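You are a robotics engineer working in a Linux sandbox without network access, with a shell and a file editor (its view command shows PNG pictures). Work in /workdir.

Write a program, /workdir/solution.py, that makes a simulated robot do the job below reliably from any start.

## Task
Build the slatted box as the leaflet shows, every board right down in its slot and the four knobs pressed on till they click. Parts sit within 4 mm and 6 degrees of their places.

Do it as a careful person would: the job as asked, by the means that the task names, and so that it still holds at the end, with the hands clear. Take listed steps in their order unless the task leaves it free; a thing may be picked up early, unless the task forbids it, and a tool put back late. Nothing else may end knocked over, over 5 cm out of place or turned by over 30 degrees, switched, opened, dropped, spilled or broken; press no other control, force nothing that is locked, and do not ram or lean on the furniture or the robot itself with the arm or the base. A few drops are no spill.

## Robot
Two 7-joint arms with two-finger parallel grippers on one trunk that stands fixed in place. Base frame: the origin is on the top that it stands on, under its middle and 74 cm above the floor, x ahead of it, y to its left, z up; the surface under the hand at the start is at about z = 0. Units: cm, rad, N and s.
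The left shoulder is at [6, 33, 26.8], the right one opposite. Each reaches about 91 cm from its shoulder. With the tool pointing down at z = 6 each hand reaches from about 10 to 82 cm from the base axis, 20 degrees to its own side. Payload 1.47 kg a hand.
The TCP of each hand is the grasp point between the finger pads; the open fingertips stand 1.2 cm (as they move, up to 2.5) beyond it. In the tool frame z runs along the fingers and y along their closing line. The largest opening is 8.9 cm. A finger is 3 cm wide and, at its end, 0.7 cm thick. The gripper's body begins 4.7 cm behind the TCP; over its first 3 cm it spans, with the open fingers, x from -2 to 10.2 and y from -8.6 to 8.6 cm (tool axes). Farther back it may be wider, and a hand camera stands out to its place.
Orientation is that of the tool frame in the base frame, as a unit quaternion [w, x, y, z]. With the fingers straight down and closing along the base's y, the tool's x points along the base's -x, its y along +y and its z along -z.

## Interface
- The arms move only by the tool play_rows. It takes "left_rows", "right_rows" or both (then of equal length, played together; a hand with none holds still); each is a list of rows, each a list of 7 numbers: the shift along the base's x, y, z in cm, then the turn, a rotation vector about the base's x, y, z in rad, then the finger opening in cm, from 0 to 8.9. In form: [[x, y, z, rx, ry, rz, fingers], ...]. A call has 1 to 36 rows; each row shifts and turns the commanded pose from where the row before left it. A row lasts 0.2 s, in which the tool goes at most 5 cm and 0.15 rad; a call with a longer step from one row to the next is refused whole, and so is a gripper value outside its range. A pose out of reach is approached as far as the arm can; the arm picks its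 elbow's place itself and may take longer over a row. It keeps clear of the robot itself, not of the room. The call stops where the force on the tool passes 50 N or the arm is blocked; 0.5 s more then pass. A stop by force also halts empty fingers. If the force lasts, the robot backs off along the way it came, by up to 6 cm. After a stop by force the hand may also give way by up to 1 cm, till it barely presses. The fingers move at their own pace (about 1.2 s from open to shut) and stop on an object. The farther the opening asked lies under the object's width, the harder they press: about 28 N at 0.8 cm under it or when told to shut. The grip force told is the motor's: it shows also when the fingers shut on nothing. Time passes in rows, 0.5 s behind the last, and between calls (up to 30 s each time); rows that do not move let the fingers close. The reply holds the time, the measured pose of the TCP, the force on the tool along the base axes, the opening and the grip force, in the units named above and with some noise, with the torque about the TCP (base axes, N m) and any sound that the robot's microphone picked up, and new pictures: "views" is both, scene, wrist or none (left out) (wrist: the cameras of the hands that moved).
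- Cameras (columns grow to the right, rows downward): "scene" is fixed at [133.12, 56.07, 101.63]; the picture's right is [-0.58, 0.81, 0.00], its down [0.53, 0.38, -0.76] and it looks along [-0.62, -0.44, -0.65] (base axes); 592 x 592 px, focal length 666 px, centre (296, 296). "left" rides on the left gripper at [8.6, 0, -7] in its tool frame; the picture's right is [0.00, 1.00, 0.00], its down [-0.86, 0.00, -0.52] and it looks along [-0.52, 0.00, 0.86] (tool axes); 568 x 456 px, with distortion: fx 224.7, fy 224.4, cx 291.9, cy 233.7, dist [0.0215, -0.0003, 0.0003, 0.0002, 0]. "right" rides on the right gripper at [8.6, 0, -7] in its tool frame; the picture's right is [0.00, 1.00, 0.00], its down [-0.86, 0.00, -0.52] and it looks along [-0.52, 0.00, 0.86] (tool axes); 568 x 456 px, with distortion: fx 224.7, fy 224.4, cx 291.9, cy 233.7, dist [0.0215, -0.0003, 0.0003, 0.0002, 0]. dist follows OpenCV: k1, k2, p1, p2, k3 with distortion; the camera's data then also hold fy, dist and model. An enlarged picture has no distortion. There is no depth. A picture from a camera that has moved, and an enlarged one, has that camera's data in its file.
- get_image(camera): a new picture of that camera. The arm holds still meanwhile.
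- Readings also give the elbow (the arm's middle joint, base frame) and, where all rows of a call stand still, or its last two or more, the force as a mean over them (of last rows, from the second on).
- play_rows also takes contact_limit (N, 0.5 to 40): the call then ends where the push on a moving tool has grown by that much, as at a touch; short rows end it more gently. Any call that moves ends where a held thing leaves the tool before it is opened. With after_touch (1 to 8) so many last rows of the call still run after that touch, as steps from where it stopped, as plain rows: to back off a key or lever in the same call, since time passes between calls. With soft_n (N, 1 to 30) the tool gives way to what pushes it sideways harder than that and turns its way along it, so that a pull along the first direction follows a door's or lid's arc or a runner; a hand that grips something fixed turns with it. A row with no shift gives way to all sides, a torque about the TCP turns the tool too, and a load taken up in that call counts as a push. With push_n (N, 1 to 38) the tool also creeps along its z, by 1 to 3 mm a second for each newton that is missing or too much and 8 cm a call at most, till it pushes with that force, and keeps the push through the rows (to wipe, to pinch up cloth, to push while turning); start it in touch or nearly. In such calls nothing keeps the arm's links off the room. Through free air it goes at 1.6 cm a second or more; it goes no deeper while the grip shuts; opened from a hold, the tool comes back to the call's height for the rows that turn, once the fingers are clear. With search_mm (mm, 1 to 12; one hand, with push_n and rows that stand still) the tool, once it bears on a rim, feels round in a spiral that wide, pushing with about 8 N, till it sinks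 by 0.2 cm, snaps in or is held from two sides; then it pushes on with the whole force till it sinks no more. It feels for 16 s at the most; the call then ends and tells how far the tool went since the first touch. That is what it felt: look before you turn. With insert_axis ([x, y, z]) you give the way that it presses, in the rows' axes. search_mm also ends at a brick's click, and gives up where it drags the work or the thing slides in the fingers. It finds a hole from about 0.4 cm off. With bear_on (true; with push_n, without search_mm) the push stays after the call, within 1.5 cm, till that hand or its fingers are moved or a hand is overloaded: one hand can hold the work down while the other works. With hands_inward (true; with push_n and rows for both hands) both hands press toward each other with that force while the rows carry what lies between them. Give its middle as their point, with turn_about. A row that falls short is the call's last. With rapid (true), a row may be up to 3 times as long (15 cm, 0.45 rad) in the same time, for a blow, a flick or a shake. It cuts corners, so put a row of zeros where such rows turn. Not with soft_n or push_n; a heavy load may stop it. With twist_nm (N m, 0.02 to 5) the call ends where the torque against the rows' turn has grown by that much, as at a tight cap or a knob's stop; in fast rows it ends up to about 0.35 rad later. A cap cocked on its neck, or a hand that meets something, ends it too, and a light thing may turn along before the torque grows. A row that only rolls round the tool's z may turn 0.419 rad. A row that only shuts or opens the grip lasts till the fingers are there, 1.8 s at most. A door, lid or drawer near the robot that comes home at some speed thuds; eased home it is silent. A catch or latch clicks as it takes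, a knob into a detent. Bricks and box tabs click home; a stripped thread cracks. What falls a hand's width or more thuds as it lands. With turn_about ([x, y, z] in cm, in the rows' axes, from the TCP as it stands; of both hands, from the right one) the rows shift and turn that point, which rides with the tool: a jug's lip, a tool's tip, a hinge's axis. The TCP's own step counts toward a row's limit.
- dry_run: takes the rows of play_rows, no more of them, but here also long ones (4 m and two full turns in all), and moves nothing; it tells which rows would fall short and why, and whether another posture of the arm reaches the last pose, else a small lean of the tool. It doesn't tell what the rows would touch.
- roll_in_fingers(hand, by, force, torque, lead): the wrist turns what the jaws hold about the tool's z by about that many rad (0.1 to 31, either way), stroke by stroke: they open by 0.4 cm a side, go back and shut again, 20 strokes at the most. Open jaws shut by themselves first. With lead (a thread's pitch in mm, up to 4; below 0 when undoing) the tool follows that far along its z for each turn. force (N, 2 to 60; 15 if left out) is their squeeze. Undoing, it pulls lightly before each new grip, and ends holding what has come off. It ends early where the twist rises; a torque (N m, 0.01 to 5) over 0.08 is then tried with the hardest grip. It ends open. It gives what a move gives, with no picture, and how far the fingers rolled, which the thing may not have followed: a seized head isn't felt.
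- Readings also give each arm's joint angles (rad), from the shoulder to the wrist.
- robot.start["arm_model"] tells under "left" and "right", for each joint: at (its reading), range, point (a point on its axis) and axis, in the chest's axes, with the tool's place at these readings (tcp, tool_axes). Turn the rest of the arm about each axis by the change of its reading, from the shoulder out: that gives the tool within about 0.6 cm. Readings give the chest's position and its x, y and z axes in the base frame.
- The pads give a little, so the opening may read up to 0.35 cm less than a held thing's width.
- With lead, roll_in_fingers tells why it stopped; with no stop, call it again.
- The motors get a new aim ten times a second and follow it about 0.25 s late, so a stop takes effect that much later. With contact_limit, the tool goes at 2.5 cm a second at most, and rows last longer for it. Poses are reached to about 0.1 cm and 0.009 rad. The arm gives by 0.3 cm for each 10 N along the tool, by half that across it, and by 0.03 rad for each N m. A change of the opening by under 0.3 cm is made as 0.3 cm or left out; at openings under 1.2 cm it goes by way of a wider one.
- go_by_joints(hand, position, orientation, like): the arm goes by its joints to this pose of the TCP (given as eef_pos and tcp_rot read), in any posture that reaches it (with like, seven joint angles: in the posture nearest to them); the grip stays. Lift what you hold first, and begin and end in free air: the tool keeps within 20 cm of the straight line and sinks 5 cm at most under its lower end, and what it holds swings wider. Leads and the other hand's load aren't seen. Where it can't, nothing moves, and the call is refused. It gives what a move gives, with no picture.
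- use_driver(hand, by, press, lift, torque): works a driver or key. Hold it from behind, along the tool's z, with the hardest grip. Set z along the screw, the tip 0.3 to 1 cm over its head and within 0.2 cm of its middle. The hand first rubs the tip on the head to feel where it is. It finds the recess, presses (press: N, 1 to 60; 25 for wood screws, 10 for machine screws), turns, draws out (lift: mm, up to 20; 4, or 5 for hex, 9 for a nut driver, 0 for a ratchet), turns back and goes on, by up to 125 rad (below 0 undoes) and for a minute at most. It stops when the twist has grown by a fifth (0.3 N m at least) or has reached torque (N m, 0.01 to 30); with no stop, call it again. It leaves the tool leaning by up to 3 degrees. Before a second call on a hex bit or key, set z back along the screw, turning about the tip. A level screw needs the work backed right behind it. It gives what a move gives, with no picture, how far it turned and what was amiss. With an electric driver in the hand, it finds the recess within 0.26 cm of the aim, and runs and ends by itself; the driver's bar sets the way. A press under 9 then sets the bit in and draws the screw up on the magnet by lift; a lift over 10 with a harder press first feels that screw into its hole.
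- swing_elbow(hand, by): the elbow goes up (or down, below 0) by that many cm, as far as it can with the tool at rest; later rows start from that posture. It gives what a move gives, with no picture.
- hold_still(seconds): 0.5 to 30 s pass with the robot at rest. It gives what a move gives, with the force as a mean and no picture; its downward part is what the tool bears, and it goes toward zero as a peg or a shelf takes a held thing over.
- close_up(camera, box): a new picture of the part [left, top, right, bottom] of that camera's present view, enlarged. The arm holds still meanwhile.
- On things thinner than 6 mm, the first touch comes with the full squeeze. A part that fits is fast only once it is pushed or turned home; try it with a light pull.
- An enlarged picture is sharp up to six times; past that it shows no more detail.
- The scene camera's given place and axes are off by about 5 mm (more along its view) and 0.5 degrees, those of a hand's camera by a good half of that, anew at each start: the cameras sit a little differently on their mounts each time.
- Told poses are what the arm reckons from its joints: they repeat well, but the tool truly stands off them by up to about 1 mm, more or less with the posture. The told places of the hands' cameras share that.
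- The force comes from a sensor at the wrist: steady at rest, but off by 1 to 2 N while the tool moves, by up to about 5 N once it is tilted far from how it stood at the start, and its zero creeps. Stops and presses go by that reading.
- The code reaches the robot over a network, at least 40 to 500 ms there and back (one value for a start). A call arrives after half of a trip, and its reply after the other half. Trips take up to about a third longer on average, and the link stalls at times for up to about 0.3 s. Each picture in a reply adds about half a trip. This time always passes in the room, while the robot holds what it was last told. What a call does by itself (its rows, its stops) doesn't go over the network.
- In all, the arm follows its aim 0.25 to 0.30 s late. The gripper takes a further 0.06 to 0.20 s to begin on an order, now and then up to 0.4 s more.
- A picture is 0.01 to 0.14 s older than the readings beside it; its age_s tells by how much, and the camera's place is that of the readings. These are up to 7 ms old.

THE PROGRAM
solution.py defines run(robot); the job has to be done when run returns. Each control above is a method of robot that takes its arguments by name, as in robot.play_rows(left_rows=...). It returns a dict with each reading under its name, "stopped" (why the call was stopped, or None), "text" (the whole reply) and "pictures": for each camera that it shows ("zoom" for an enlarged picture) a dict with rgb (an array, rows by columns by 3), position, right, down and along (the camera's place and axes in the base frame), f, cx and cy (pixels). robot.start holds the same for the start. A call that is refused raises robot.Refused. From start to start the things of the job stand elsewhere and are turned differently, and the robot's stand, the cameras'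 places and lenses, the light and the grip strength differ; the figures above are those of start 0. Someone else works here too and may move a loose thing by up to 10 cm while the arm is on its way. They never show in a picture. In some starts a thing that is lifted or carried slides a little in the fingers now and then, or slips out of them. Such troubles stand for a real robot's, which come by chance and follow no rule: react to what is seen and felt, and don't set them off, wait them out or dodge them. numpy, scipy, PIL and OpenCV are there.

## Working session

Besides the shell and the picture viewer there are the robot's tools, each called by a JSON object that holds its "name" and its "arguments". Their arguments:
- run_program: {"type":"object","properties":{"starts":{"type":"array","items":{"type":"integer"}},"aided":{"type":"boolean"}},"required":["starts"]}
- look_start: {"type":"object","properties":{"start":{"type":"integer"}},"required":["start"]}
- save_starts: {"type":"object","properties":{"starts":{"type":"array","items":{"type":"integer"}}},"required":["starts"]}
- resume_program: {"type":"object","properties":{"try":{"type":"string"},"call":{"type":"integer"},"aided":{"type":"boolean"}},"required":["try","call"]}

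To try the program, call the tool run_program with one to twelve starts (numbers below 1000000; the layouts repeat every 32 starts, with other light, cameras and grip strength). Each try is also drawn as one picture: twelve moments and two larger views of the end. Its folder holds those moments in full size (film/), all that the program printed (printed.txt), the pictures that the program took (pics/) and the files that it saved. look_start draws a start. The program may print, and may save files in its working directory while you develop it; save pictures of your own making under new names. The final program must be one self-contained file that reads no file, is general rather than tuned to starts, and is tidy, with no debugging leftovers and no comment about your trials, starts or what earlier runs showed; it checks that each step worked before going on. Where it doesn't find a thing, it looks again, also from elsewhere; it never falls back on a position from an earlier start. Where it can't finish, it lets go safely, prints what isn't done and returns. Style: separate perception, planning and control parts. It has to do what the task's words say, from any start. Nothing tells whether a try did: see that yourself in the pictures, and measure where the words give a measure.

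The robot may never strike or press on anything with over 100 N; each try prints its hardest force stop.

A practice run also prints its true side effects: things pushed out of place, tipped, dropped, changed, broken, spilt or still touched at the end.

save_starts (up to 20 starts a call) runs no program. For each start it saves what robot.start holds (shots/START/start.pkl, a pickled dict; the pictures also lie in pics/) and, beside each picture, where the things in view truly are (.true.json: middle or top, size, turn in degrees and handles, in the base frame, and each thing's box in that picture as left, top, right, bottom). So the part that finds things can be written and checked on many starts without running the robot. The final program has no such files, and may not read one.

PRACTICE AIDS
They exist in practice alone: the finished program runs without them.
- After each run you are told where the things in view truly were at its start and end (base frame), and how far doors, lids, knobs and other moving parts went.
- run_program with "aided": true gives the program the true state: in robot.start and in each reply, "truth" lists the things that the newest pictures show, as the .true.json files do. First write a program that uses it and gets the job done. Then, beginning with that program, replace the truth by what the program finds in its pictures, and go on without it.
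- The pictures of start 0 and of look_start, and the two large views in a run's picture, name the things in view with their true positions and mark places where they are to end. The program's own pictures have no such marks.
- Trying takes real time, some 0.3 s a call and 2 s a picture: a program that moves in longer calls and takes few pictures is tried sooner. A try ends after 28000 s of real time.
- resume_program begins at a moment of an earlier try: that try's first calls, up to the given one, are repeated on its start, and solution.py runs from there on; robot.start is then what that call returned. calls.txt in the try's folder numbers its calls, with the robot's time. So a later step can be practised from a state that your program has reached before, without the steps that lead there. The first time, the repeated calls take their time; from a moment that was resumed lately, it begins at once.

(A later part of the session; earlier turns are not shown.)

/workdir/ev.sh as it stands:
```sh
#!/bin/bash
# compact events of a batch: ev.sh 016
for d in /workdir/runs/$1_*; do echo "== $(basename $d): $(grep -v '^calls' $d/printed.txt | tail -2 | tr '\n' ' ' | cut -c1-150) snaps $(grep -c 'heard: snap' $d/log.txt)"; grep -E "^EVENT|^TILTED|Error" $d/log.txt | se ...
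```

{"name": "run_program", "arguments": {"starts": [50,51,52,53,54,55,56,57,58,59,60,61], "aided": true}}

```text
start 50: the program ran to its end; ended at 805 s after 386 calls; force stops 0; side effects: none; picture: runs/018_start50/film.png
truly, at the start (base frame, cm): mortised floor board middle [56.4, -11.7, 0.9], turned 13.0 degrees; corner post middle [51.9, 28.2, 6.8], turned 149.0 degrees; corner post middle [55.1, 33.5, 6.8], turned 59.0 degrees; corner post middle [49.9, 36.7, 6.8], turned 149.0 degrees; corner post middle [46.6, 31.4, 6.8], turned -121.0 degrees; side slat middle [57.1, -43.6, 2.8], turned 114.0 degrees; side slat middle [64.7, -40.2, 2.8], turned 114.0 degrees; side slat middle [60.9, -41.9, 2.8], turned 114.0 degrees; side slat middle [53.2, -45.3, 2.8], turned 114.0 degrees; end board middle [63.6, 9.5, 5.4], turned -163.0 degrees; end board middle [61.1, 17.7, 5.4], turned -163.0 degrees; divider board middle [62.4, 13.6, 5.4], turned -163.0 degrees; post knob middle [36.4, -46.6, 1.2], turned 173.0 degrees; post knob middle [30.6, -25.6, 1.2], turned 7.0 degrees; post knob middle [55.7, -27.3, 1.2], turned -60.0 degrees; post knob middle [37.3, -29.3, 1.2], turned -41.0 degrees
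truly, at the end (base frame, cm): mortised floor board middle [56.4, -11.7, 0.9], turned 13.0 degrees; corner post middle [68.2, -15.4, 6.4], turned 103.0 degrees; corner post middle [47.3, -20.1, 6.4], turned 12.0 degrees; corner post middle [65.5, -3.3, 6.4], turned -167.0 degrees; corner post middle [44.6, -8.0, 6.4], turned -77.0 degrees; side slat middle [55.0, -5.3, 4.1], turned -167.0 degrees; side slat middle [57.8, -18.0, 4.1], turned -167.0 degrees; side slat middle [57.9, -18.0, 8.7], turned -167.0 degrees; side slat middle [55.1, -5.4, 8.7], turned -167.0 degrees; end board middle [67.2, -9.3, 6.4], turned -77.0 degrees; end board middle [45.7, -14.1, 6.4], turned 102.0 degrees; divider board middle [56.4, -11.6, 5.2], turned 102.0 degrees; post knob middle [65.5, -3.3, 12.4], turned -134.0 degrees; post knob middle [47.3, -20.1, 12.4], turned 59.0 degrees; post knob middle [68.2, -15.4, 12.4], turned -53.0 degrees; post knob middle [44.6, -8.0, 12.4], turned -17.0 degrees
Not sure that the post at [66. -3.] is right in its place.
calls 386 real 1067 cpu 124

start 51: the program ran to its end; ended at 947 s after 471 calls; force stops 0; side effects: none; picture: runs/018_start51/film.png
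truly, at the start (base frame, cm): mortised floor board middle [58.4, -11.4, 0.9], turned 163.0 degrees; corner post middle [63.0, 29.5, 6.8], turned 153.0 degrees; corner post middle [65.8, 35.0, 6.8], turned 63.0 degrees; corner post middle [60.3, 37.8, 6.8], turned 153.0 degrees; corner post middle [57.5, 32.3, 6.8], turned -117.0 degrees; side slat middle [57.4, -35.8, 2.8], turned 83.0 degrees; side slat middle [65.8, -36.8, 2.8], turned 83.0 degrees; side slat middle [61.6, -36.3, 2.8], turned 83.0 degrees; side slat middle [53.3, -35.3, 2.8], turned 83.0 degrees; end board middle [54.6, 5.5, 5.4], turned -164.0 degrees; end board middle [52.3, 13.8, 5.4], turned -164.0 degrees; divider board middle [53.5, 9.6, 5.4], turned -164.0 degrees; post knob middle [35.2, -41.9, 1.2], turned 22.0 degrees; post knob middle [41.9, -29.8, 1.2], turned -130.0 degrees; post knob middle [42.0, -39.2, 1.2], turned 56.0 degrees; post knob middle [39.2, -19.6, 1.2], turned 6.0 degrees
truly, at the end (base frame, cm): mortised floor board middle [58.4, -11.5, 0.9], turned 162.0 degrees; corner post middle [70.5, -8.9, 6.4], turned 162.0 degrees; corner post middle [46.3, -14.1, 6.4], turned -17.0 degrees; corner post middle [50.1, -2.3, 6.4], turned -107.0 degrees; corner post middle [66.7, -20.7, 6.4], turned 72.0 degrees; side slat middle [60.4, -5.3, 4.1], turned -18.0 degrees; side slat middle [56.4, -17.6, 4.1], turned -18.0 degrees; side slat middle [56.5, -17.6, 8.7], turned -18.0 degrees; side slat middle [60.4, -5.3, 8.7], turned -18.0 degrees; end board middle [68.9, -14.8, 6.4], turned -108.0 degrees; end board middle [47.9, -8.1, 6.4], turned 72.0 degrees; divider board middle [58.3, -11.5, 5.2], turned -108.0 degrees; post knob middle [70.5, -8.9, 12.4], turned 65.0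 degrees; post knob middle [50.1, -2.3, 12.4], turned -86.0 degrees; post knob middle [66.7, -20.7, 12.4], turned 81.0 degrees; post knob middle [46.3, -14.1, 12.4], turned 29.0 degrees
calls 471 real 1352 cpu 152

start 52: the program ran to its end; ended at 808 s after 389 calls; force stops 0; side effects: none; picture: runs/018_start52/film.png
truly, at the start (base frame, cm): mortised floor board middle [58.0, -1.1, 0.9], turned 158.0 degrees; corner post middle [51.2, 34.9, 6.8], turned -158.0 degrees; corner post middle [48.8, 40.6, 6.8], turned 112.0 degrees; corner post middle [43.1, 38.2, 6.8], turned -158.0 degrees; corner post middle [45.5, 32.5, 6.8], turned -68.0 degrees; side slat middle [59.6, -31.3, 2.8], turned 93.0 degrees; side slat middle [68.0, -30.9, 2.8], turned 93.0 degrees; side slat middle [63.8, -31.1, 2.8], turned 93.0 degrees; side slat middle [55.4, -31.6, 2.8], turned 93.0 degrees; end board middle [60.8, 18.2, 5.4], turned 179.0 degrees; end board middle [60.9, 26.8, 5.4], turned 179.0 degrees; divider board middle [60.9, 22.5, 5.4], turned 179.0 degrees; post knob middle [44.4, -42.8, 1.2], turned -140.0 degrees; post knob middle [24.1, -24.3, 1.2], turned 163.0 degrees; post knob middle [41.0, -34.6, 1.2], turned -116.0 degrees; post knob middle [42.5, -20.1, 1.2], turned 79.0 degrees
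truly, at the end (base frame, cm): mortised floor board middle [57.9, -1.0, 0.9], turned 158.0 degrees; corner post middle [50.3, 8.7, 6.4], turned -112.0 degrees; corner post middle [65.6, -10.7, 6.4], turned 68.0 degrees; corner post middle [70.1, 0.8, 6.4], turned 158.0 degrees; corner post middle [45.7, -2.8, 6.4], turned -22.0 degrees; side slat middle [60.3, 5.1, 4.1], turned -22.0 degrees; side slat middle [55.6, -7.0, 4.1], turned 158.0 degrees; side slat middle [55.6, -7.0, 8.7], turned 158.0 degrees; side slat middle [60.3, 5.1, 8.7], turned 158.0 degrees; end board middle [68.2, -5.0, 6.4], turned -112.0 degrees; end board middle [47.8, 3.1, 6.4], turned 69.0 degrees; divider board middle [57.9, -1.0, 5.2], turned 68.0 degrees; post knob middle [50.3, 8.7, 12.4], turned -81.0 degrees; post knob middle [45.7, -2.8, 12.4], turned 70.0 degrees; post knob middle [65.6, -10.7, 12.4], turned -90.0 degrees; post knob middle [70.1, 0.8, 12.4], turned 116.0 degrees
calls 389 real 1051 cpu 121

start 53: the program ran to its end; ended at 871 s after 358 calls; force stops 0; side effects: none; picture: runs/018_start53/film.png
truly, at the start (base frame, cm): mortised floor board middle [49.7, 5.5, 0.9], turned 7.0 degrees; corner post middle [67.7, 41.8, 6.8], turned -157.0 degrees; corner post middle [65.3, 47.5, 6.8], turned 113.0 degrees; corner post middle [59.6, 45.1, 6.8], turned -157.0 degrees; corner post middle [62.0, 39.4, 6.8], turned -67.0 degrees; side slat middle [58.2, -30.7, 2.8], turned 114.0 degrees; side slat middle [65.8, -27.2, 2.8], turned 114.0 degrees; side slat middle [62.0, -29.0, 2.8], turned 114.0 degrees; side slat middle [54.3, -32.4, 2.8], turned 114.0 degrees; end board middle [61.0, 22.3, 5.4], turned 154.0 degrees; end board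 middle [64.8, 30.0, 5.4], turned 154.0 degrees; divider board middle [62.9, 26.1, 5.4], turned 154.0 degrees; post knob middle [28.3, -37.1, 1.2], turned -165.0 degrees; post knob middle [41.8, -20.0, 1.2], turned 96.0 degrees; post knob middle [40.7, -27.7, 1.2], turned -21.0 degrees; post knob middle [40.2, -14.3, 1.2], turned -7.0 degrees
truly, at the end (base frame, cm): mortised floor board middle [49.7, 5.5, 0.9], turned 7.0 degrees; corner post middle [38.4, 10.4, 6.4], turned -83.0 degrees; corner post middle [61.1, 0.6, 6.4], turned 97.0 degrees; corner post middle [39.8, -1.9, 6.4], turned 7.0 degrees; corner post middle [59.6, 12.9, 6.4], turned -173.0 degrees; side slat middle [49.0, 12.0, 4.1], turned -173.0 degrees; side slat middle [50.5, -0.9, 4.1], turned -173.0 degrees; side slat middle [50.6, -0.9, 8.7], turned -173.0 degrees; side slat middle [49.0, 12.0, 8.7], turned -173.0 degrees; end board middle [60.6, 6.8, 6.4], turned 97.0 degrees; end board middle [38.8, 4.2, 6.4], turned 97.0 degrees; divider board middle [49.7, 5.4, 5.2], turned 97.0 degrees; post knob middle [38.4, 10.4, 12.4], turned -98.0 degrees; post knob middle [59.6, 12.9, 12.4], turned 127.0 degrees; post knob middle [39.8, -1.9, 12.4], turned 2.0 degrees; post knob middle [61.1, 0.6, 12.4], turned 11.0 degrees
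Not sure that the post at [38. 10.] is right in its place.
calls 358 real 1083 cpu 117

start 54: the program ran to its end; ended at 764 s after 363 calls; force stops 0; side effects: none; picture: runs/018_start54/film.png
truly, at the start (base frame, cm): mortised floor board middle [51.7, 0.2, 0.9], turned 64.0 degrees; corner post middle [48.2, 36.4, 6.8], turned 141.0 degrees; corner post middle [52.1, 41.2, 6.8], turned 51.0 degrees; corner post middle [47.3, 45.1, 6.8], turned 141.0 degrees; corner post middle [43.4, 40.3, 6.8], turned -129.0 degrees; side slat middle [59.2, -30.8, 2.8], turned 104.0 degrees; side slat middle [67.4, -28.7, 2.8], turned 104.0 degrees; side slat middle [63.3, -29.8, 2.8], turned 104.0 degrees; side slat middle [55.2, -31.8, 2.8], turned 104.0 degrees; end board middle [65.0, 22.6, 5.4], turned -164.0 degrees; end board middle [62.7, 30.9, 5.4], turned -164.0 degrees; divider board middle [63.8, 26.7, 5.4], turned -164.0 degrees; post knob middle [48.9, -45.2, 1.2], turned 169.0 degrees; post knob middle [43.3, -34.1, 1.2], turned -160.0 degrees; post knob middle [38.1, -23.4, 1.2], turned 146.0 degrees; post knob middle [48.3, -23.2, 1.2], turned 11.0 degrees
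truly, at the end (base frame, cm): mortised floor board middle [51.7, 0.2, 0.9], turned 64.0 degrees; corner post middle [52.5, -12.2, 6.4], turned 63.0 degrees; corner post middle [50.9, 12.5, 6.4], turned -116.0 degrees; corner post middle [41.4, -6.7, 6.4], turned -26.0 degrees; corner post middle [62.0, 7.0, 6.4], turned 154.0 degrees; side slat middle [57.5, -2.7, 4.1], turned -116.0 degrees; side slat middle [45.9, 3.1, 4.1], turned -116.0 degrees; side slat middle [46.0, 3.1, 8.7], turned -117.0 degrees; side slat middle [57.5, -2.6, 8.7], turned -117.0 degrees; end board middle [56.6, 10.1, 6.4], turned 154.0 degrees; end board middle [46.8, -9.7, 6.4], turned 154.0 degrees; divider board middle [51.7, 0.1, 5.2], turned 154.0 degrees; post knob middle [41.4, -6.7, 12.4], turned -147.0 degrees; post knob middle [52.5, -12.2, 12.4], turned -143.0 degrees; post knob middle [62.0, 7.0, 12.4], turned 178.0 degrees; post knob middle [50.9, 12.5, 12.4], turned 45.0 degrees
Not sure that the post at [51. 12.] is right in its place.
calls 363 real 1074 cpu 116

start 55: the program ran to its end; ended at 741 s after 349 calls; force stops 0; side effects: none; picture: runs/018_start55/film.png
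truly, at the start (base frame, cm): mortised floor board middle [46.9, -3.7, 0.9], turned 88.0 degrees; corner post middle [64.4, 33.3, 6.8], turned -149.0 degrees; corner post middle [61.1, 38.6, 6.8], turned 121.0 degrees; corner post middle [55.8, 35.4, 6.8], turned -149.0 degrees; corner post middle [59.1, 30.1, 6.8], turned -59.0 degrees; side slat middle [48.5, -36.3, 2.8], turned 58.0 degrees; side slat middle [55.7, -40.7, 2.8], turned 58.0 degrees; side slat middle [52.1, -38.5, 2.8], turned 58.0 degrees; side slat middle [45.0, -34.1, 2.8], turned 58.0 degrees; end board middle [55.9, 13.2, 5.4], turned 172.0 degrees; end board middle [57.2, 21.7, 5.4], turned 172.0 degrees; divider board middle [56.5, 17.5, 5.4], turned 172.0 degrees; post knob middle [33.7, -38.8, 1.2], turned -35.0 degrees; post knob middle [25.0, -25.1, 1.2], turned -83.0 degrees; post knob middle [30.8, -27.8, 1.2], turned 43.0 degrees; post knob middle [35.5, -21.6, 1.2], turned -79.0 degrees
truly, at the end (base frame, cm): mortised floor board middle [46.9, -3.7, 0.9], turned 88.0 degrees; corner post middle [41.0, 7.2, 6.4], turned -92.0 degrees; corner post middle [52.7, -14.6, 6.4], turned 88.0 degrees; corner post middle [53.4, 6.8, 6.4], turned 178.0 degrees; corner post middle [40.3, -14.2, 6.4], turned -2.0 degrees; side slat middle [53.4, -3.8, 4.1], turned 88.0 degrees; side slat middle [40.3, -3.4, 4.1], turned 88.0 degrees; side slat middle [40.4, -3.4, 8.7], turned 88.0 degrees; side slat middle [53.3, -3.9, 8.7], turned 88.0 degrees; end board middle [47.2, 7.3, 6.4], turned 178.0 degrees; end board middle [46.5, -14.7, 6.4], turned 178.0 degrees; divider board middle [46.8, -3.7, 5.2], turned 178.0 degrees; post knob middle [52.7, -14.6, 12.4], turned 9.0 degrees; post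 knob middle [40.3, -14.2, 12.4], turned -39.0 degrees; post knob middle [41.0, 7.2, 12.4], turned 72.0 degrees; post knob middle [53.4, 6.8, 12.4], turned -53.0 degrees
Not sure that the post at [ 52. -14.] is right in its place.
calls 349 real 1002 cpu 114

start 56: the program ran to its end; ended at 918 s after 435 calls; force stops 0; side effects: none; picture: runs/018_start56/film.png
truly, at the start (base frame, cm): mortised floor board middle [56.1, -17.6, 0.9], turned -173.0 degrees; corner post middle [65.4, 23.2, 6.8], turned 175.0 degrees; corner post middle [65.9, 29.4, 6.8], turned 85.0 degrees; corner post middle [59.7, 29.9, 6.8], turned 175.0 degrees; corner post middle [59.2, 23.7, 6.8], turned -95.0 degrees; side slat middle [58.6, -45.0, 2.8], turned 116.0 degrees; side slat middle [66.2, -41.2, 2.8], turned 116.0 degrees; side slat middle [62.4, -43.1, 2.8], turned 116.0 degrees; side slat middle [54.9, -46.8, 2.8], turned 116.0 degrees; end board middle [60.1, 2.9, 5.4], turned 174.0 degrees; end board middle [61.0, 11.5, 5.4], turned 174.0 degrees; divider board middle [60.6, 7.2, 5.4], turned 174.0 degrees; post knob middle [34.0, -60.2, 1.2], turned -160.0 degrees; post knob middle [37.2, -49.2, 1.2], turned 22.0 degrees; post knob middle [25.6, -40.8, 1.2], turned 86.0 degrees; post knob middle [43.7, -33.1, 1.2], turned -124.0 degrees
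truly, at the end (base frame, cm): mortised floor board middle [56.1, -17.7, 0.9], turned -173.0 degrees; corner post middle [44.7, -12.8, 6.4], turned -83.0 degrees; corner post middle [67.5, -22.5, 6.4], turned 97.0 degrees; corner post middle [66.0, -10.2, 6.4], turned -173.0 degrees; corner post middle [46.2, -25.1, 6.4], turned 7.0 degrees; side slat middle [55.4, -11.2, 4.1], turned -173.0 degrees; side slat middle [56.9, -24.1, 4.1], turned -173.0 degrees; side slat middle [57.0, -24.2, 8.7], turned -173.0 degrees; side slat middle [55.4, -11.2, 8.7], turned -173.0 degrees; end board middle [67.0, -16.4, 6.4], turned -83.0 degrees; end board middle [45.2, -19.0, 6.4], turned 97.0 degrees; divider board middle [56.1, -17.7, 5.2], turned -83.0 degrees; post knob middle [66.0, -10.2, 12.4], turned -95.0 degrees; post knob middle [67.5, -22.5, 12.4], turned 46.0 degrees; post knob middle [44.7, -12.8, 12.4], turned 138.0 degrees; post knob middle [46.2, -25.1, 12.4], turned -136.0 degrees
Not sure that the post at [ 66. -10.] is right in its place.
Not sure that the green slat at [ 57. -24.] is right in its place.
calls 435 real 1276 cpu 148

start 57: the program ran to its end; ended at 812 s after 360 calls; force stops 0; side effects: none; picture: runs/018_start57/film.png
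truly, at the start (base frame, cm): mortised floor board middle [54.9, 2.8, 0.9], turned 104.0 degrees; corner post middle [56.4, 44.5, 6.8], turned 148.0 degrees; corner post middle [59.7, 49.8, 6.8], turned 58.0 degrees; corner post middle [54.4, 53.1, 6.8], turned 148.0 degrees; corner post middle [51.2, 47.8, 6.8], turned -122.0 degrees; side slat middle [55.6, -27.1, 2.8], turned 120.0 degrees; side slat middle [62.9, -22.9, 2.8], turned 120.0 degrees; side slat middle [59.2, -25.0, 2.8], turned 120.0 degrees; side slat middle [51.9, -29.2, 2.8], turned 120.0 degrees; end board middle [61.1, 26.7, 5.4], turned 175.0 degrees; end board middle [61.9, 35.2, 5.4], turned 175.0 degrees; divider board middle [61.5, 30.9, 5.4], turned 175.0 degrees; post knob middle [27.8, -28.2, 1.2], turned 119.0 degrees; post knob middle [42.4, -17.9, 1.2], turned 102.0 degrees; post knob middle [40.6, -22.9, 1.2], turned 174.0 degrees; post knob middle [37.0, -7.0, 1.2], turned 177.0 degrees
truly, at the end (base frame, cm): mortised floor board middle [54.8, 2.8, 0.9], turned 104.0 degrees; corner post middle [63.5, -6.0, 6.4], turned 104.0 degrees; corner post middle [46.2, 11.7, 6.4], turned -76.0 degrees; corner post middle [51.4, -9.1, 6.4], turned 13.0 degrees; corner post middle [58.2, 14.7, 6.4], turned -166.0 degrees; side slat middle [61.1, 4.5, 4.1], turned -76.0 degrees; side slat middle [48.6, 1.2, 4.1], turned -76.0 degrees; side slat middle [48.6, 1.2, 8.7], turned -76.0 degrees; side slat middle [61.1, 4.4, 8.7], turned -76.0 degrees; end board middle [57.7, -7.8, 6.4], turned -166.0 degrees; end board middle [52.2, 13.5, 6.4], turned -166.0 degrees; divider board middle [54.8, 2.9, 5.2], turned -166.0 degrees; post knob middle [63.5, -6.0, 12.4], turned 137.0 degrees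; post knob middle [51.4, -9.1, 12.4], turned 114.0 degrees; post knob middle [46.2, 11.7, 12.4], turned -160.0 degrees; post knob middle [58.2, 14.7, 12.4], turned -151.0 degrees
Not sure that the post at [46. 12.] is right in its place.
Not sure that the post at [52. -9.] is right in its place.
calls 360 real 1052 cpu 120

start 58: the program ran to its end; ended at 476 s after 240 calls; force stops 1, the hardest at 60 N; side effects: none; picture: runs/018_start58/film.png
truly, at the start (base frame, cm): mortised floor board middle [54.7, -14.2, 0.9], turned 148.0 degrees; corner post middle [55.8, 21.0, 6.8], turned 148.0 degrees; corner post middle [59.2, 26.2, 6.8], turned 58.0 degrees; corner post middle [53.9, 29.5, 6.8], turned 148.0 degrees; corner post middle [50.6, 24.3, 6.8], turned -122.0 degrees; side slat middle [57.5, -43.9, 2.8], turned 126.0 degrees; side slat middle [64.3, -39.0, 2.8], turned 126.0 degrees; side slat middle [60.9, -41.5, 2.8], turned 126.0 degrees; side slat middle [54.1, -46.3, 2.8], turned 126.0 degrees; end board middle [53.5, 4.1, 5.4], turned 180.0 degrees; end board middle [53.5, 12.7, 5.4], turned 180.0 degrees; divider board middle [53.5, 8.4, 5.4], turned 180.0 degrees; post knob middle [27.6, -41.7, 1.2], turned -14.0 degrees; post knob middle [39.0, -51.3, 1.2], turned -161.0 degrees; post knob middle [41.4, -33.4, 1.2], turned -147.0 degrees; post knob middle [33.2, -37.0, 1.2], turned 174.0 degrees
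truly, at the end (base frame, cm): mortised floor board middle [54.7, -14.2, 0.9], turned 148.0 degrees; corner post middle [60.6, -25.0, 6.4], turned 57.0 degrees; corner post middle [42.3, -13.8, 6.4], turned -32.0 degrees; corner post middle [48.8, -3.3, 6.4], turned -121.0 degrees; corner post middle [67.1, -14.4, 6.4], turned 148.0 degrees; side slat middle [58.1, -8.6, 4.1], turned 149.0 degrees; side slat middle [51.3, -19.5, 4.1], turned 148.0 degrees; side slat middle [60.9, -41.5, 2.8], turned 126.0 degrees; side slat middle [54.1, -46.3, 2.8], turned 126.0 degrees; end board middle [64.1, -19.9, 6.4], turned -121.0 degrees; end board middle [45.3, -8.4, 6.4], turned 58.0 degrees; divider board middle [54.7, -14.1, 5.2], turned -121.0 degrees; post knob middle [27.6, -41.7, 1.2], turned -14.0 degrees; post knob middle [39.0, -51.3, 1.2], turned -161.0 degrees; post knob middle [41.4, -33.4, 1.2], turned -147.0 degrees; post knob middle [33.2, -37.0, 1.2], turned 174.0 degrees
Can't go on: a green slat has fallen.
Not done: green slat, 1 of 2.
Not done: cream slat, 2 of 2.
Not done: knob, 4 of 4.
calls 240 real 668 cpu 76

start 59: the program ran to its end; ended at 823 s after 367 calls; force stops 0; side effects: none; picture: runs/018_start59/film.png
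truly, at the start (base frame, cm): mortised floor board middle [52.2, -4.6, 0.9], turned 10.0 degrees; corner post middle [53.2, 38.2, 6.8], turned -144.0 degrees; corner post middle [49.6, 43.2, 6.8], turned 126.0 degrees; corner post middle [44.5, 39.6, 6.8], turned -144.0 degrees; corner post middle [48.1, 34.5, 6.8], turned -54.0 degrees; side slat middle [62.5, -28.8, 2.8], turned 97.0 degrees; side slat middle [70.8, -27.8, 2.8], turned 97.0 degrees; side slat middle [66.6, -28.3, 2.8], turned 97.0 degrees; side slat middle [58.3, -29.3, 2.8], turned 97.0 degrees; end board middle [53.1, 17.6, 5.4], turned 143.0 degrees; end board middle [58.2, 24.6, 5.4], turned 143.0 degrees; divider board middle [55.6, 21.1, 5.4], turned 143.0 degrees; post knob middle [33.5, -43.4, 1.2], turned -39.0 degrees; post knob middle [38.6, -28.4, 1.2], turned 124.0 degrees; post knob middle [41.3, -20.6, 1.2], turned -139.0 degrees; post knob middle [35.3, -22.8, 1.2], turned 145.0 degrees
truly, at the end (base frame, cm): mortised floor board middle [52.3, -4.7, 0.9], turned 10.0 degrees; corner post middle [40.7, -0.4, 6.4], turned -79.0 degrees; corner post middle [63.9, -8.9, 6.4], turned 99.0 degrees; corner post middle [61.8, 3.3, 6.4], turned -170.0 degrees; corner post middle [42.8, -12.6, 6.4], turned 10.0 degrees; side slat middle [51.1, 1.7, 4.1], turned -170.0 degrees; side slat middle [53.4, -11.0, 4.1], turned 10.0 degrees; side slat middle [53.5, -11.0, 8.7], turned -170.0 degrees; side slat middle [51.2, 1.7, 8.7], turned -170.0 degrees; end board middle [63.1, -2.8, 6.4], turned 100.0 degrees; end board middle [41.5, -6.6, 6.4], turned 100.0 degrees; divider board middle [52.3, -4.7, 5.2], turned 100.0 degrees; post knob middle [40.7, -0.4, 12.4], turned 15.0 degrees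; post knob middle [42.8, -12.6, 12.4], turned 136.0 degrees; post knob middle [61.8, 3.3, 12.4], turned -114.0 degrees; post knob middle [63.9, -8.9, 12.4], turned 152.0 degrees
calls 367 real 1074 cpu 121

start 60: the program ran to its end; ended at 257 s after 127 calls; force stops 0; side effects: none; picture: runs/018_start60/film.png
truly, at the start (base frame, cm): mortised floor board middle [56.5, -3.4, 0.9], turned -109.0 degrees; corner post middle [63.2, 30.4, 6.8], turned 151.0 degrees; corner post middle [66.2, 35.9, 6.8], turned 61.0 degrees; corner post middle [60.7, 38.8, 6.8], turned 151.0 degrees; corner post middle [57.8, 33.4, 6.8], turned -119.0 degrees; side slat middle [58.6, -36.8, 2.8], turned 109.0 degrees; side slat middle [66.5, -34.0, 2.8], turned 109.0 degrees; side slat middle [62.5, -35.4, 2.8], turned 109.0 degrees; side slat middle [54.6, -38.2, 2.8], turned 109.0 degrees; end board middle [52.2, 15.0, 5.4], turned 178.0 degrees; end board middle [52.4, 23.6, 5.4], turned 178.0 degrees; divider board middle [52.3, 19.3, 5.4], turned 178.0 degrees; post knob middle [40.6, -46.5, 1.2], turned -19.0 degrees; post knob middle [42.0, -29.0, 1.2], turned 67.0 degrees; post knob middle [42.9, -35.3, 1.2], turned 67.0 degrees; post knob middle [41.3, -22.6, 1.2], turned 6.0 degrees
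truly, at the end (base frame, cm): mortised floor board middle [56.5, -3.4, 0.9], turned -109.0 degrees; corner post middle [65.8, 4.7, 6.4], turned 161.0 degrees; corner post middle [58.9, -15.5, 6.4], turned 71.0 degrees; corner post middle [47.2, -11.5, 6.4], turned -19.0 degrees; corner post middle [54.1, 8.7, 6.4], turned -109.0 degrees; side slat middle [58.6, -36.8, 2.8], turned 109.0 degrees; side slat middle [66.5, -34.0, 2.8], turned 109.0 degrees; side slat middle [62.5, -35.4, 2.8], turned 109.0 degrees; side slat middle [54.6, -38.2, 2.8], turned 109.0 degrees; end board middle [52.2, 15.0, 5.4], turned 178.0 degrees; end board middle [52.4, 23.6, 5.4], turned 178.0 degrees; divider board middle [56.5, -3.3, 5.2], turned 161.0 degrees; post knob middle [40.6, -46.5, 1.2], turned -19.0 degrees; post knob middle [42.0, -29.0, 1.2], turned 67.0 degrees; post knob middle [42.9, -35.3, 1.2], turned 67.0 degrees; post knob middle [41.3, -22.6, 1.2], turned 6.0 degrees
Can't go on: a divider has fallen.
Not done: divider, 1 of 1.
Not done: end board, 2 of 2.
Not done: green slat, 2 of 2.
Not done: cream slat, 2 of 2.
Not done: knob, 4 of 4.
calls 127 real 362 cpu 40

start 61: the program ran to its end; ended at 266 s after 121 calls; force stops 0; side effects: none; picture: runs/018_start61/film.png
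truly, at the start (base frame, cm): mortised floor board middle [52.4, 4.4, 0.9], turned 100.0 degrees; corner post middle [54.3, 41.3, 6.8], turned 174.0 degrees; corner post middle [55.0, 47.5, 6.8], turned 84.0 degrees; corner post middle [48.8, 48.1, 6.8], turned 174.0 degrees; corner post middle [48.1, 42.0, 6.8], turned -96.0 degrees; side slat middle [51.7, -24.0, 2.8], turned 81.0 degrees; side slat middle [60.0, -25.3, 2.8], turned 81.0 degrees; side slat middle [55.9, -24.6, 2.8], turned 81.0 degrees; side slat middle [47.6, -23.3, 2.8], turned 81.0 degrees; end board middle [61.9, 23.9, 5.4], turned 164.0 degrees; end board middle [64.3, 32.2, 5.4], turned 164.0 degrees; divider board middle [63.1, 28.0, 5.4], turned 164.0 degrees; post knob middle [28.1, -36.2, 1.2], turned 27.0 degrees; post knob middle [41.9, -37.0, 1.2], turned -92.0 degrees; post knob middle [27.2, -20.2, 1.2], turned -122.0 degrees; post knob middle [37.9, -5.4, 1.2], turned -4.0 degrees
truly, at the end (base frame, cm): mortised floor board middle [52.3, 4.4, 0.9], turned 100.0 degrees; corner post middle [60.3, -5.0, 6.4], turned 100.0 degrees; corner post middle [44.4, 13.8, 6.4], turned -80.0 degrees; corner post middle [48.5, 33.3, 5.8], turned 130.0 degrees; corner post middle [56.5, 16.1, 6.4], turned -170.0 degrees; side slat middle [51.7, -24.0, 2.8], turned 81.0 degrees; side slat middle [60.0, -25.3, 2.8], turned 81.0 degrees; side slat middle [55.9, -24.6, 2.8], turned 81.0 degrees; side slat middle [47.6, -23.3, 2.8], turned 81.0 degrees; end board middle [61.9, 23.9, 5.4], turned 164.0 degrees; end board middle [64.3, 32.2, 5.4], turned 164.0 degrees; divider board middle [63.1, 28.0, 5.4], turned 164.0 degrees; post knob middle [28.1, -36.2, 1.2], turned 27.0 degrees;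 post knob middle [41.9, -37.0, 1.2], turned -92.0 degrees; post knob middle [27.2, -20.2, 1.2], turned -122.0 degrees; post knob middle [37.9, -5.4, 1.2], turned -4.0 degrees
Can't go on: a post has fallen.
Not done: post, 1 of 4.
Not done: divider, 1 of 1.
Not done: end board, 2 of 2.
Not done: green slat, 2 of 2.
Not done: cream slat, 2 of 2.
Not done: knob, 4 of 4.
calls 121 real 387 cpu 42
```

```bash
cd /workdir && ./ev.sh 018 130 16
```

```text
== 018_start50: Not sure that the post at [66. -3.] is right in its place.  snaps 4
TILTED #242 side slat [58.7, -17.8, 18.4] -167.0 31;TILTED #243 side slat [58.7, -17.8, 18.4] -167.0 31;#243 put [cream slat] -> False;TILTED #245 side slat [61.3, -42.7, 18.4] 115.0 31;TILTED #246 side slat [61.3, -42.7, 18.4] 115.0 31;#253 insert [cream slat] -> False;#380 misfit [post] -> inf;
== 018_start51:  snaps 4
#104 insert [post] -> False;#113 insert [post] -> False;#122 insert [post] -> False;#123 put [post] -> False;#133 insert [post] -> False;#158 insert [post] -> False;#210 insert [post] -> False;
== 018_start52:  snaps 4
#301 search_knobs [] -> None;#301 recover [knob] -> None;
== 018_start53: Not sure that the post at [38. 10.] is right in its place.  snaps 4
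#352 misfit [post] -> inf;
== 018_start54: Not sure that the post at [51. 12.] is right in its place.  snaps 4
#357 misfit [post] -> inf;
== 018_start55: Not sure that the post at [ 52. -14.] is right in its place.  snaps 4
#342 misfit [post] -> inf;#342 misfit [post] -> 0.36;#342 misfit [cream slat] -> 0.39;
== 018_start56: Not sure that the post at [ 66. -10.] is right in its place. Not sure that the green slat at [ 57. -24.] is right in its place.  snaps 4
#350 search_knobs [] -> None;#350 recover [knob] -> None;#430 misfit [post] -> inf;#430 misfit [cream slat] -> 0.39;#430 misfit [green slat] -> 0.48;
== 018_start57: Not sure that the post at [46. 12.] is right in its place. Not sure that the post at [52. -9.] is right in its place.  snaps 4
#353 misfit [post] -> inf;#353 misfit [post] -> inf;
== 018_start58: Not done: cream slat, 2 of 2. Not done: knob, 4 of 4.  snaps 0
#219 misfit [green slat] -> 0.36;#224 t=449 [51.64, -19.9, 11.35] stops so far: 1, the hardest at 60 N;#224 t=449 [51.64, -19.9, 11.35] (right hand): the force on the tool passed its limit at 60 N (the readings are from after the sto;#225 t=450 [51.69, -19.96, 11.33] stops so far: 1, the hardest at 60 N;#226 t=452 [51.74, -19.91, 11.32] stops so far: 1, the hardest at 60 N;#227 t=454 [51.86, -20.02, 11.28] stops so far: 1, the hardest at 60 N;#228 t=455 [51.51, -19.9, 13.53] stops so far: 1, the hardest at 60 N;#229 t=458 [54.1, -21.2, 24.44] stops so far: 1, the hardest at 60 N;#229 press_down [green slat] -> 2.35;#229 confirm [green slat] -> False;#230 t=459 [54.12, -21.22, 25.94] stops so far: 1, the hardest at 60 N;#231 t=462 [65.55, -41.66, 23.98] stops so far: 1, the hardest at 60 N;#232 misfit [green slat] -> inf;#233 t=465 [65.8, -39.17, 23.99] stops so far: 1, the hardest at 60 N;#234 t=468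 [66.11, -36.75, 24.04] stops so far: 1, the hardest at 60 N;#235 misfit [green slat] -> inf;
== 018_start59:  snaps 4
#103 insert [post] -> False;#131 insert [divider] -> False;
== 018_start60: Not done: cream slat, 2 of 2. Not done: knob, 4 of 4.  snaps 0
#115 t=236 [56.49, -3.35, 12.52] (left hand): the held thing left the tool;#118 misfit [divider] -> inf;#121 misfit [divider] -> inf;
== 018_start61: Not done: cream slat, 2 of 2. Not done: knob, 4 of 4.  snaps 0
#75 t=173 [54.8, 47.56, 22.54] (left hand): the held thing left the tool;#79 recover [post, post] -> None;#107 t=242 [48.58, 28.49, 24.52] heard: thud;#107 t=242 [48.58, 28.49, 24.52] (left hand): the held thing left the tool;#111 misfit [post] -> inf;#115 misfit [post] -> inf;
```

```bash
cd /workdir && cat seg.sh; ./seg.sh 018_start58 208 229 | cut -c1-260; echo; ./seg.sh 018_start60 106 116 | cut -c1-260
```

```text
#!/bin/bash
# seg.sh RUN a b [width]
awk -v a="^ #$2 " -v b="^ #$3 " '$0~a{p=1} $0~b{p=0} p' /workdir/runs/$1/log.txt | grep -v -E "close_up|^EVENT.*t=" | sed -e 's/stopped in row//; s/(right hand)//; s/(left hand)//; s/ el\[[^]]*\]//; s/ T\[[^]]*\]//; s/, /,/g; s/(own axes)//; s/ t=[0-9.]*//; s/contact_limit/cl/; s/moved/mv/' | cut -c1-${4:-190}
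   fit floor(9) mv [0.03,-0.02,0.03] rot [-0.09,0.01,0.04] met 183/224=0.82 at [54.76,-14.21,0.03] -31.6 ERR [0.06,0.02,0.03] yaw 0.4 tilt 0/0.1
   align [0.13,0.14,-0.87] [0.23,-0.37,0.27] 0.91
   fit green slat(1) in hand mv [0.12,0.03,-0.11] rot [0.17,3.87,0.08] met 32/38=0.84 at [51.65,-19.88,19.63] -31.9 ERR [0.23,0.04,-0.09] yaw -0.9 tilt 0/4.0 [[25.0,21.0],[13.0,11.0]]
 #210 r 6x[-0.03,0.03,-6.1] g0.0  -> [54.04,-21.28,18.38] F[0.2,0.8,-0.8] op 0.68/25 
   fit floor(9) mv [-0.01,0.03,0.07] rot [0.01,0.03,0.03] met 190/223=0.85 at [54.77,-14.19,0.07] -31.5 ERR [0.05,0.05,0.07] yaw 0.5 tilt 0/0.0
   align [0.08,0.11,-0.96] [0.22,-0.34,0.2] 0.89
   fit green slat(1) in hand mv [-0.03,0.0,0.01] rot [0.08,-0.31,0.05] met 30/34=0.88 at [51.36,-19.68,13.73] -31.5 ERR [0.33,-0.02,-0.07] yaw -0.5 tilt 4/0.2 [[25.0,22.0],[9.0,8.0]]
 #213 r 4x[0.02,-0.01,-1.76] g0.0  -> [54.04,-21.27,16.6] F[0.3,0.6,-0.7] op 0.68/25 
 #214 r 35x[0.0,0.0,-11.5] g0.0 {'cl': 7} -> [54.13,-21.29,7.02] F[0.7,-0.2,0.5] op 0.72/25  29 : TOUCH
 #215 r 10x[0.0,0.0,-2.0] g0.0 {'cl': 11} -> [54.12,-21.25,6.54] F[0.6,-0.3,-0.1] op 0.68/25  7 : TOUCH
 #216 r 1x[0.0,0.0,0.0] g2.3  -> [54.09,-21.26,6.51] F[0.2,0.2,-0.3] op 2.28/0 
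 #217 r 11x[0.0,0.0,17.97] g2.3  -> [54.05,-21.28,24.46] F[0.3,0.6,-0.6] op 2.28/0 
   fit floor(10) mv [-0.01,0.01,0.06] rot [-0.19,0.07,-0.02] met 236/271=0.87 at [54.77,-14.17,0.06] -31.6 ERR [0.04,0.06,0.06] yaw 0.4 tilt 0/0.2
   align [0.12,0.28,-0.69] [0.28,-0.34,0.22] 0.88
   fit green slat(1) mv [0.04,0.07,0.25] rot [0.49,-0.62,-0.12] met 53/63=0.83 at [51.45,-19.65,2.13] -31.7 ERR [0.22,0.08,0.32] yaw 0.3 tilt 0/0.6 [[43.0,34.0],[20.0,19.0]]
EVENT #219 misfit ['','green slat'] -> 0.36
 #220 r 1x[0.0,0.0,0.0] g0.0  -> [54.06,-21.28,24.53] F[0.1,0.6,-0.3] op 0.00/20 
 #221 r 10x[-2.81,1.67,-14.07] g0.0  -> [51.57,-19.82,11.31] F[-3.2,-5.3,14.8] op 0.00/20 
 #222 r 1x[-0.3,0.22,-0.88] g0.0  -> [51.58,-19.8,11.28] F[-7.3,-10.5,30.6] op 0.00/20 
 #223 r 1x[-0.31,0.2,-0.85] g0.0  -> [51.61,-19.82,11.27] F[-8.1,-15.4,43.4] op 0.00/19 
 #224 r 1x[-0.34,0.22,-0.84] g0.0  -> [51.64,-19.9,11.35] F[-1.6,-1.7,4.1] op 0.00/0 stops so far: 1,the hardest at 60 N |  1 : the force on the tool passed its limit at 60 N (the readings a
 #225 r 12x[0.0,0.0,-2.8] g0.0 {'cl': 5} -> [51.69,-19.96,11.33] F[-0.8,-1.8,2.7] op 0.00/0 stops so far: 1,the hardest at 60 N |  3 : TOUCH
 #226 r 6x[0.0,0.0,0.0] g0.0 {'push_n': 8,'insert_axis': [0,0,-1]} -> [51.74,-19.91,11.32] F[-1.8,-2.9,8.3] op 0.00/0 stops so far: 1,the hardest at 60 N
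 #227 r 6x[-0.08,-0.08,0.0] g0.0 {'push_n': 14,'insert_axis': [0,0,-1]} -> [51.86,-20.02,11.28] F[-2.7,-4.1,14.7] op 0.00/0 stops so far: 1,the hardest at 60 N
 #228 r 3x[0.0,0.0,3.0] g0.0  -> [51.51,-19.9,13.53] F[0.0,0.2,-0.2] op 0.00/0 stops so far: 1,the hardest at 60 N

 #106 l 6x[-1.89,10.63,0.01] g2.3  -> [52.25,19.42,24.5] F[-0.3,0.1,-0.5] op 2.32/0 
   fit board holder(4) mv [0.06,0.0,0.04] rot [0.15,0.04,-0.24] met 75/76=0.98 at [52.38,19.41,0.04] -1.3
   fit divider(1) mv [-0.0,0.02,0.01] rot [0.11,-0.01,-0.04] met 27/27=1.00 at [52.37,19.42,0.85] -1.4 ERR [0.07,0.1,0.05] yaw 0.6 tilt 0/0.3
 #108 l 10x[0.09,-0.03,-9.95] g2.3  -> [52.37,19.39,14.48] F[-0.1,-0.1,-0.3] op 2.32/0 
 #109 l 12x[0.0,0.02,-5.5] g2.3 {'cl': 6} -> [52.39,19.37,8.97] F[-0.3,0.1,-0.4] op 2.32/0 
 #110 l 1x[0.0,0.0,0.0] g0.0  -> [52.38,19.36,8.96] F[-0.1,-0.1,-0.4] op 0.67/22 
 #111 l 13x[-0.0,-0.07,15.45] g0.0  -> [52.38,19.24,24.47] F[-0.2,0.2,-1.0] op 0.67/22 
 #112 l 9x[4.25,-22.65,0.05] g0.0  -> [56.61,-3.44,24.56] F[-0.4,0.1,-1.1] op 0.67/22 
   fit floor(5) mv [0.02,-0.06,0.07] rot [0.04,0.02,0.01] met 189/194=0.98 at [56.57,-3.33,0.07] -108.7 ERR [-0.09,0.05,0.07] yaw 0.3 tilt 0/0.0
   align [-0.05,-0.28,-0.15] [-0.16,-0.55,-0.34] 0.99
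   fit divider(1) in hand mv [0.04,-0.07,-0.11] rot [0.01,-0.11,-0.18] met 40/40=0.99 at [56.7,-3.39,16.48] -19.0 ERR [0.07,0.04,0.08] yaw -0.0 tilt 1/0.4 [[10.0,10.0],[30.0,30.0]]
 #115 l 9x[-0.1,0.0,-12.07] g0.0  -> [56.49,-3.35,12.52] F[0.1,-0.1,0.0] op 0.00/16  9 : the held thing left the tool; the commanded pose is now the measured one
```

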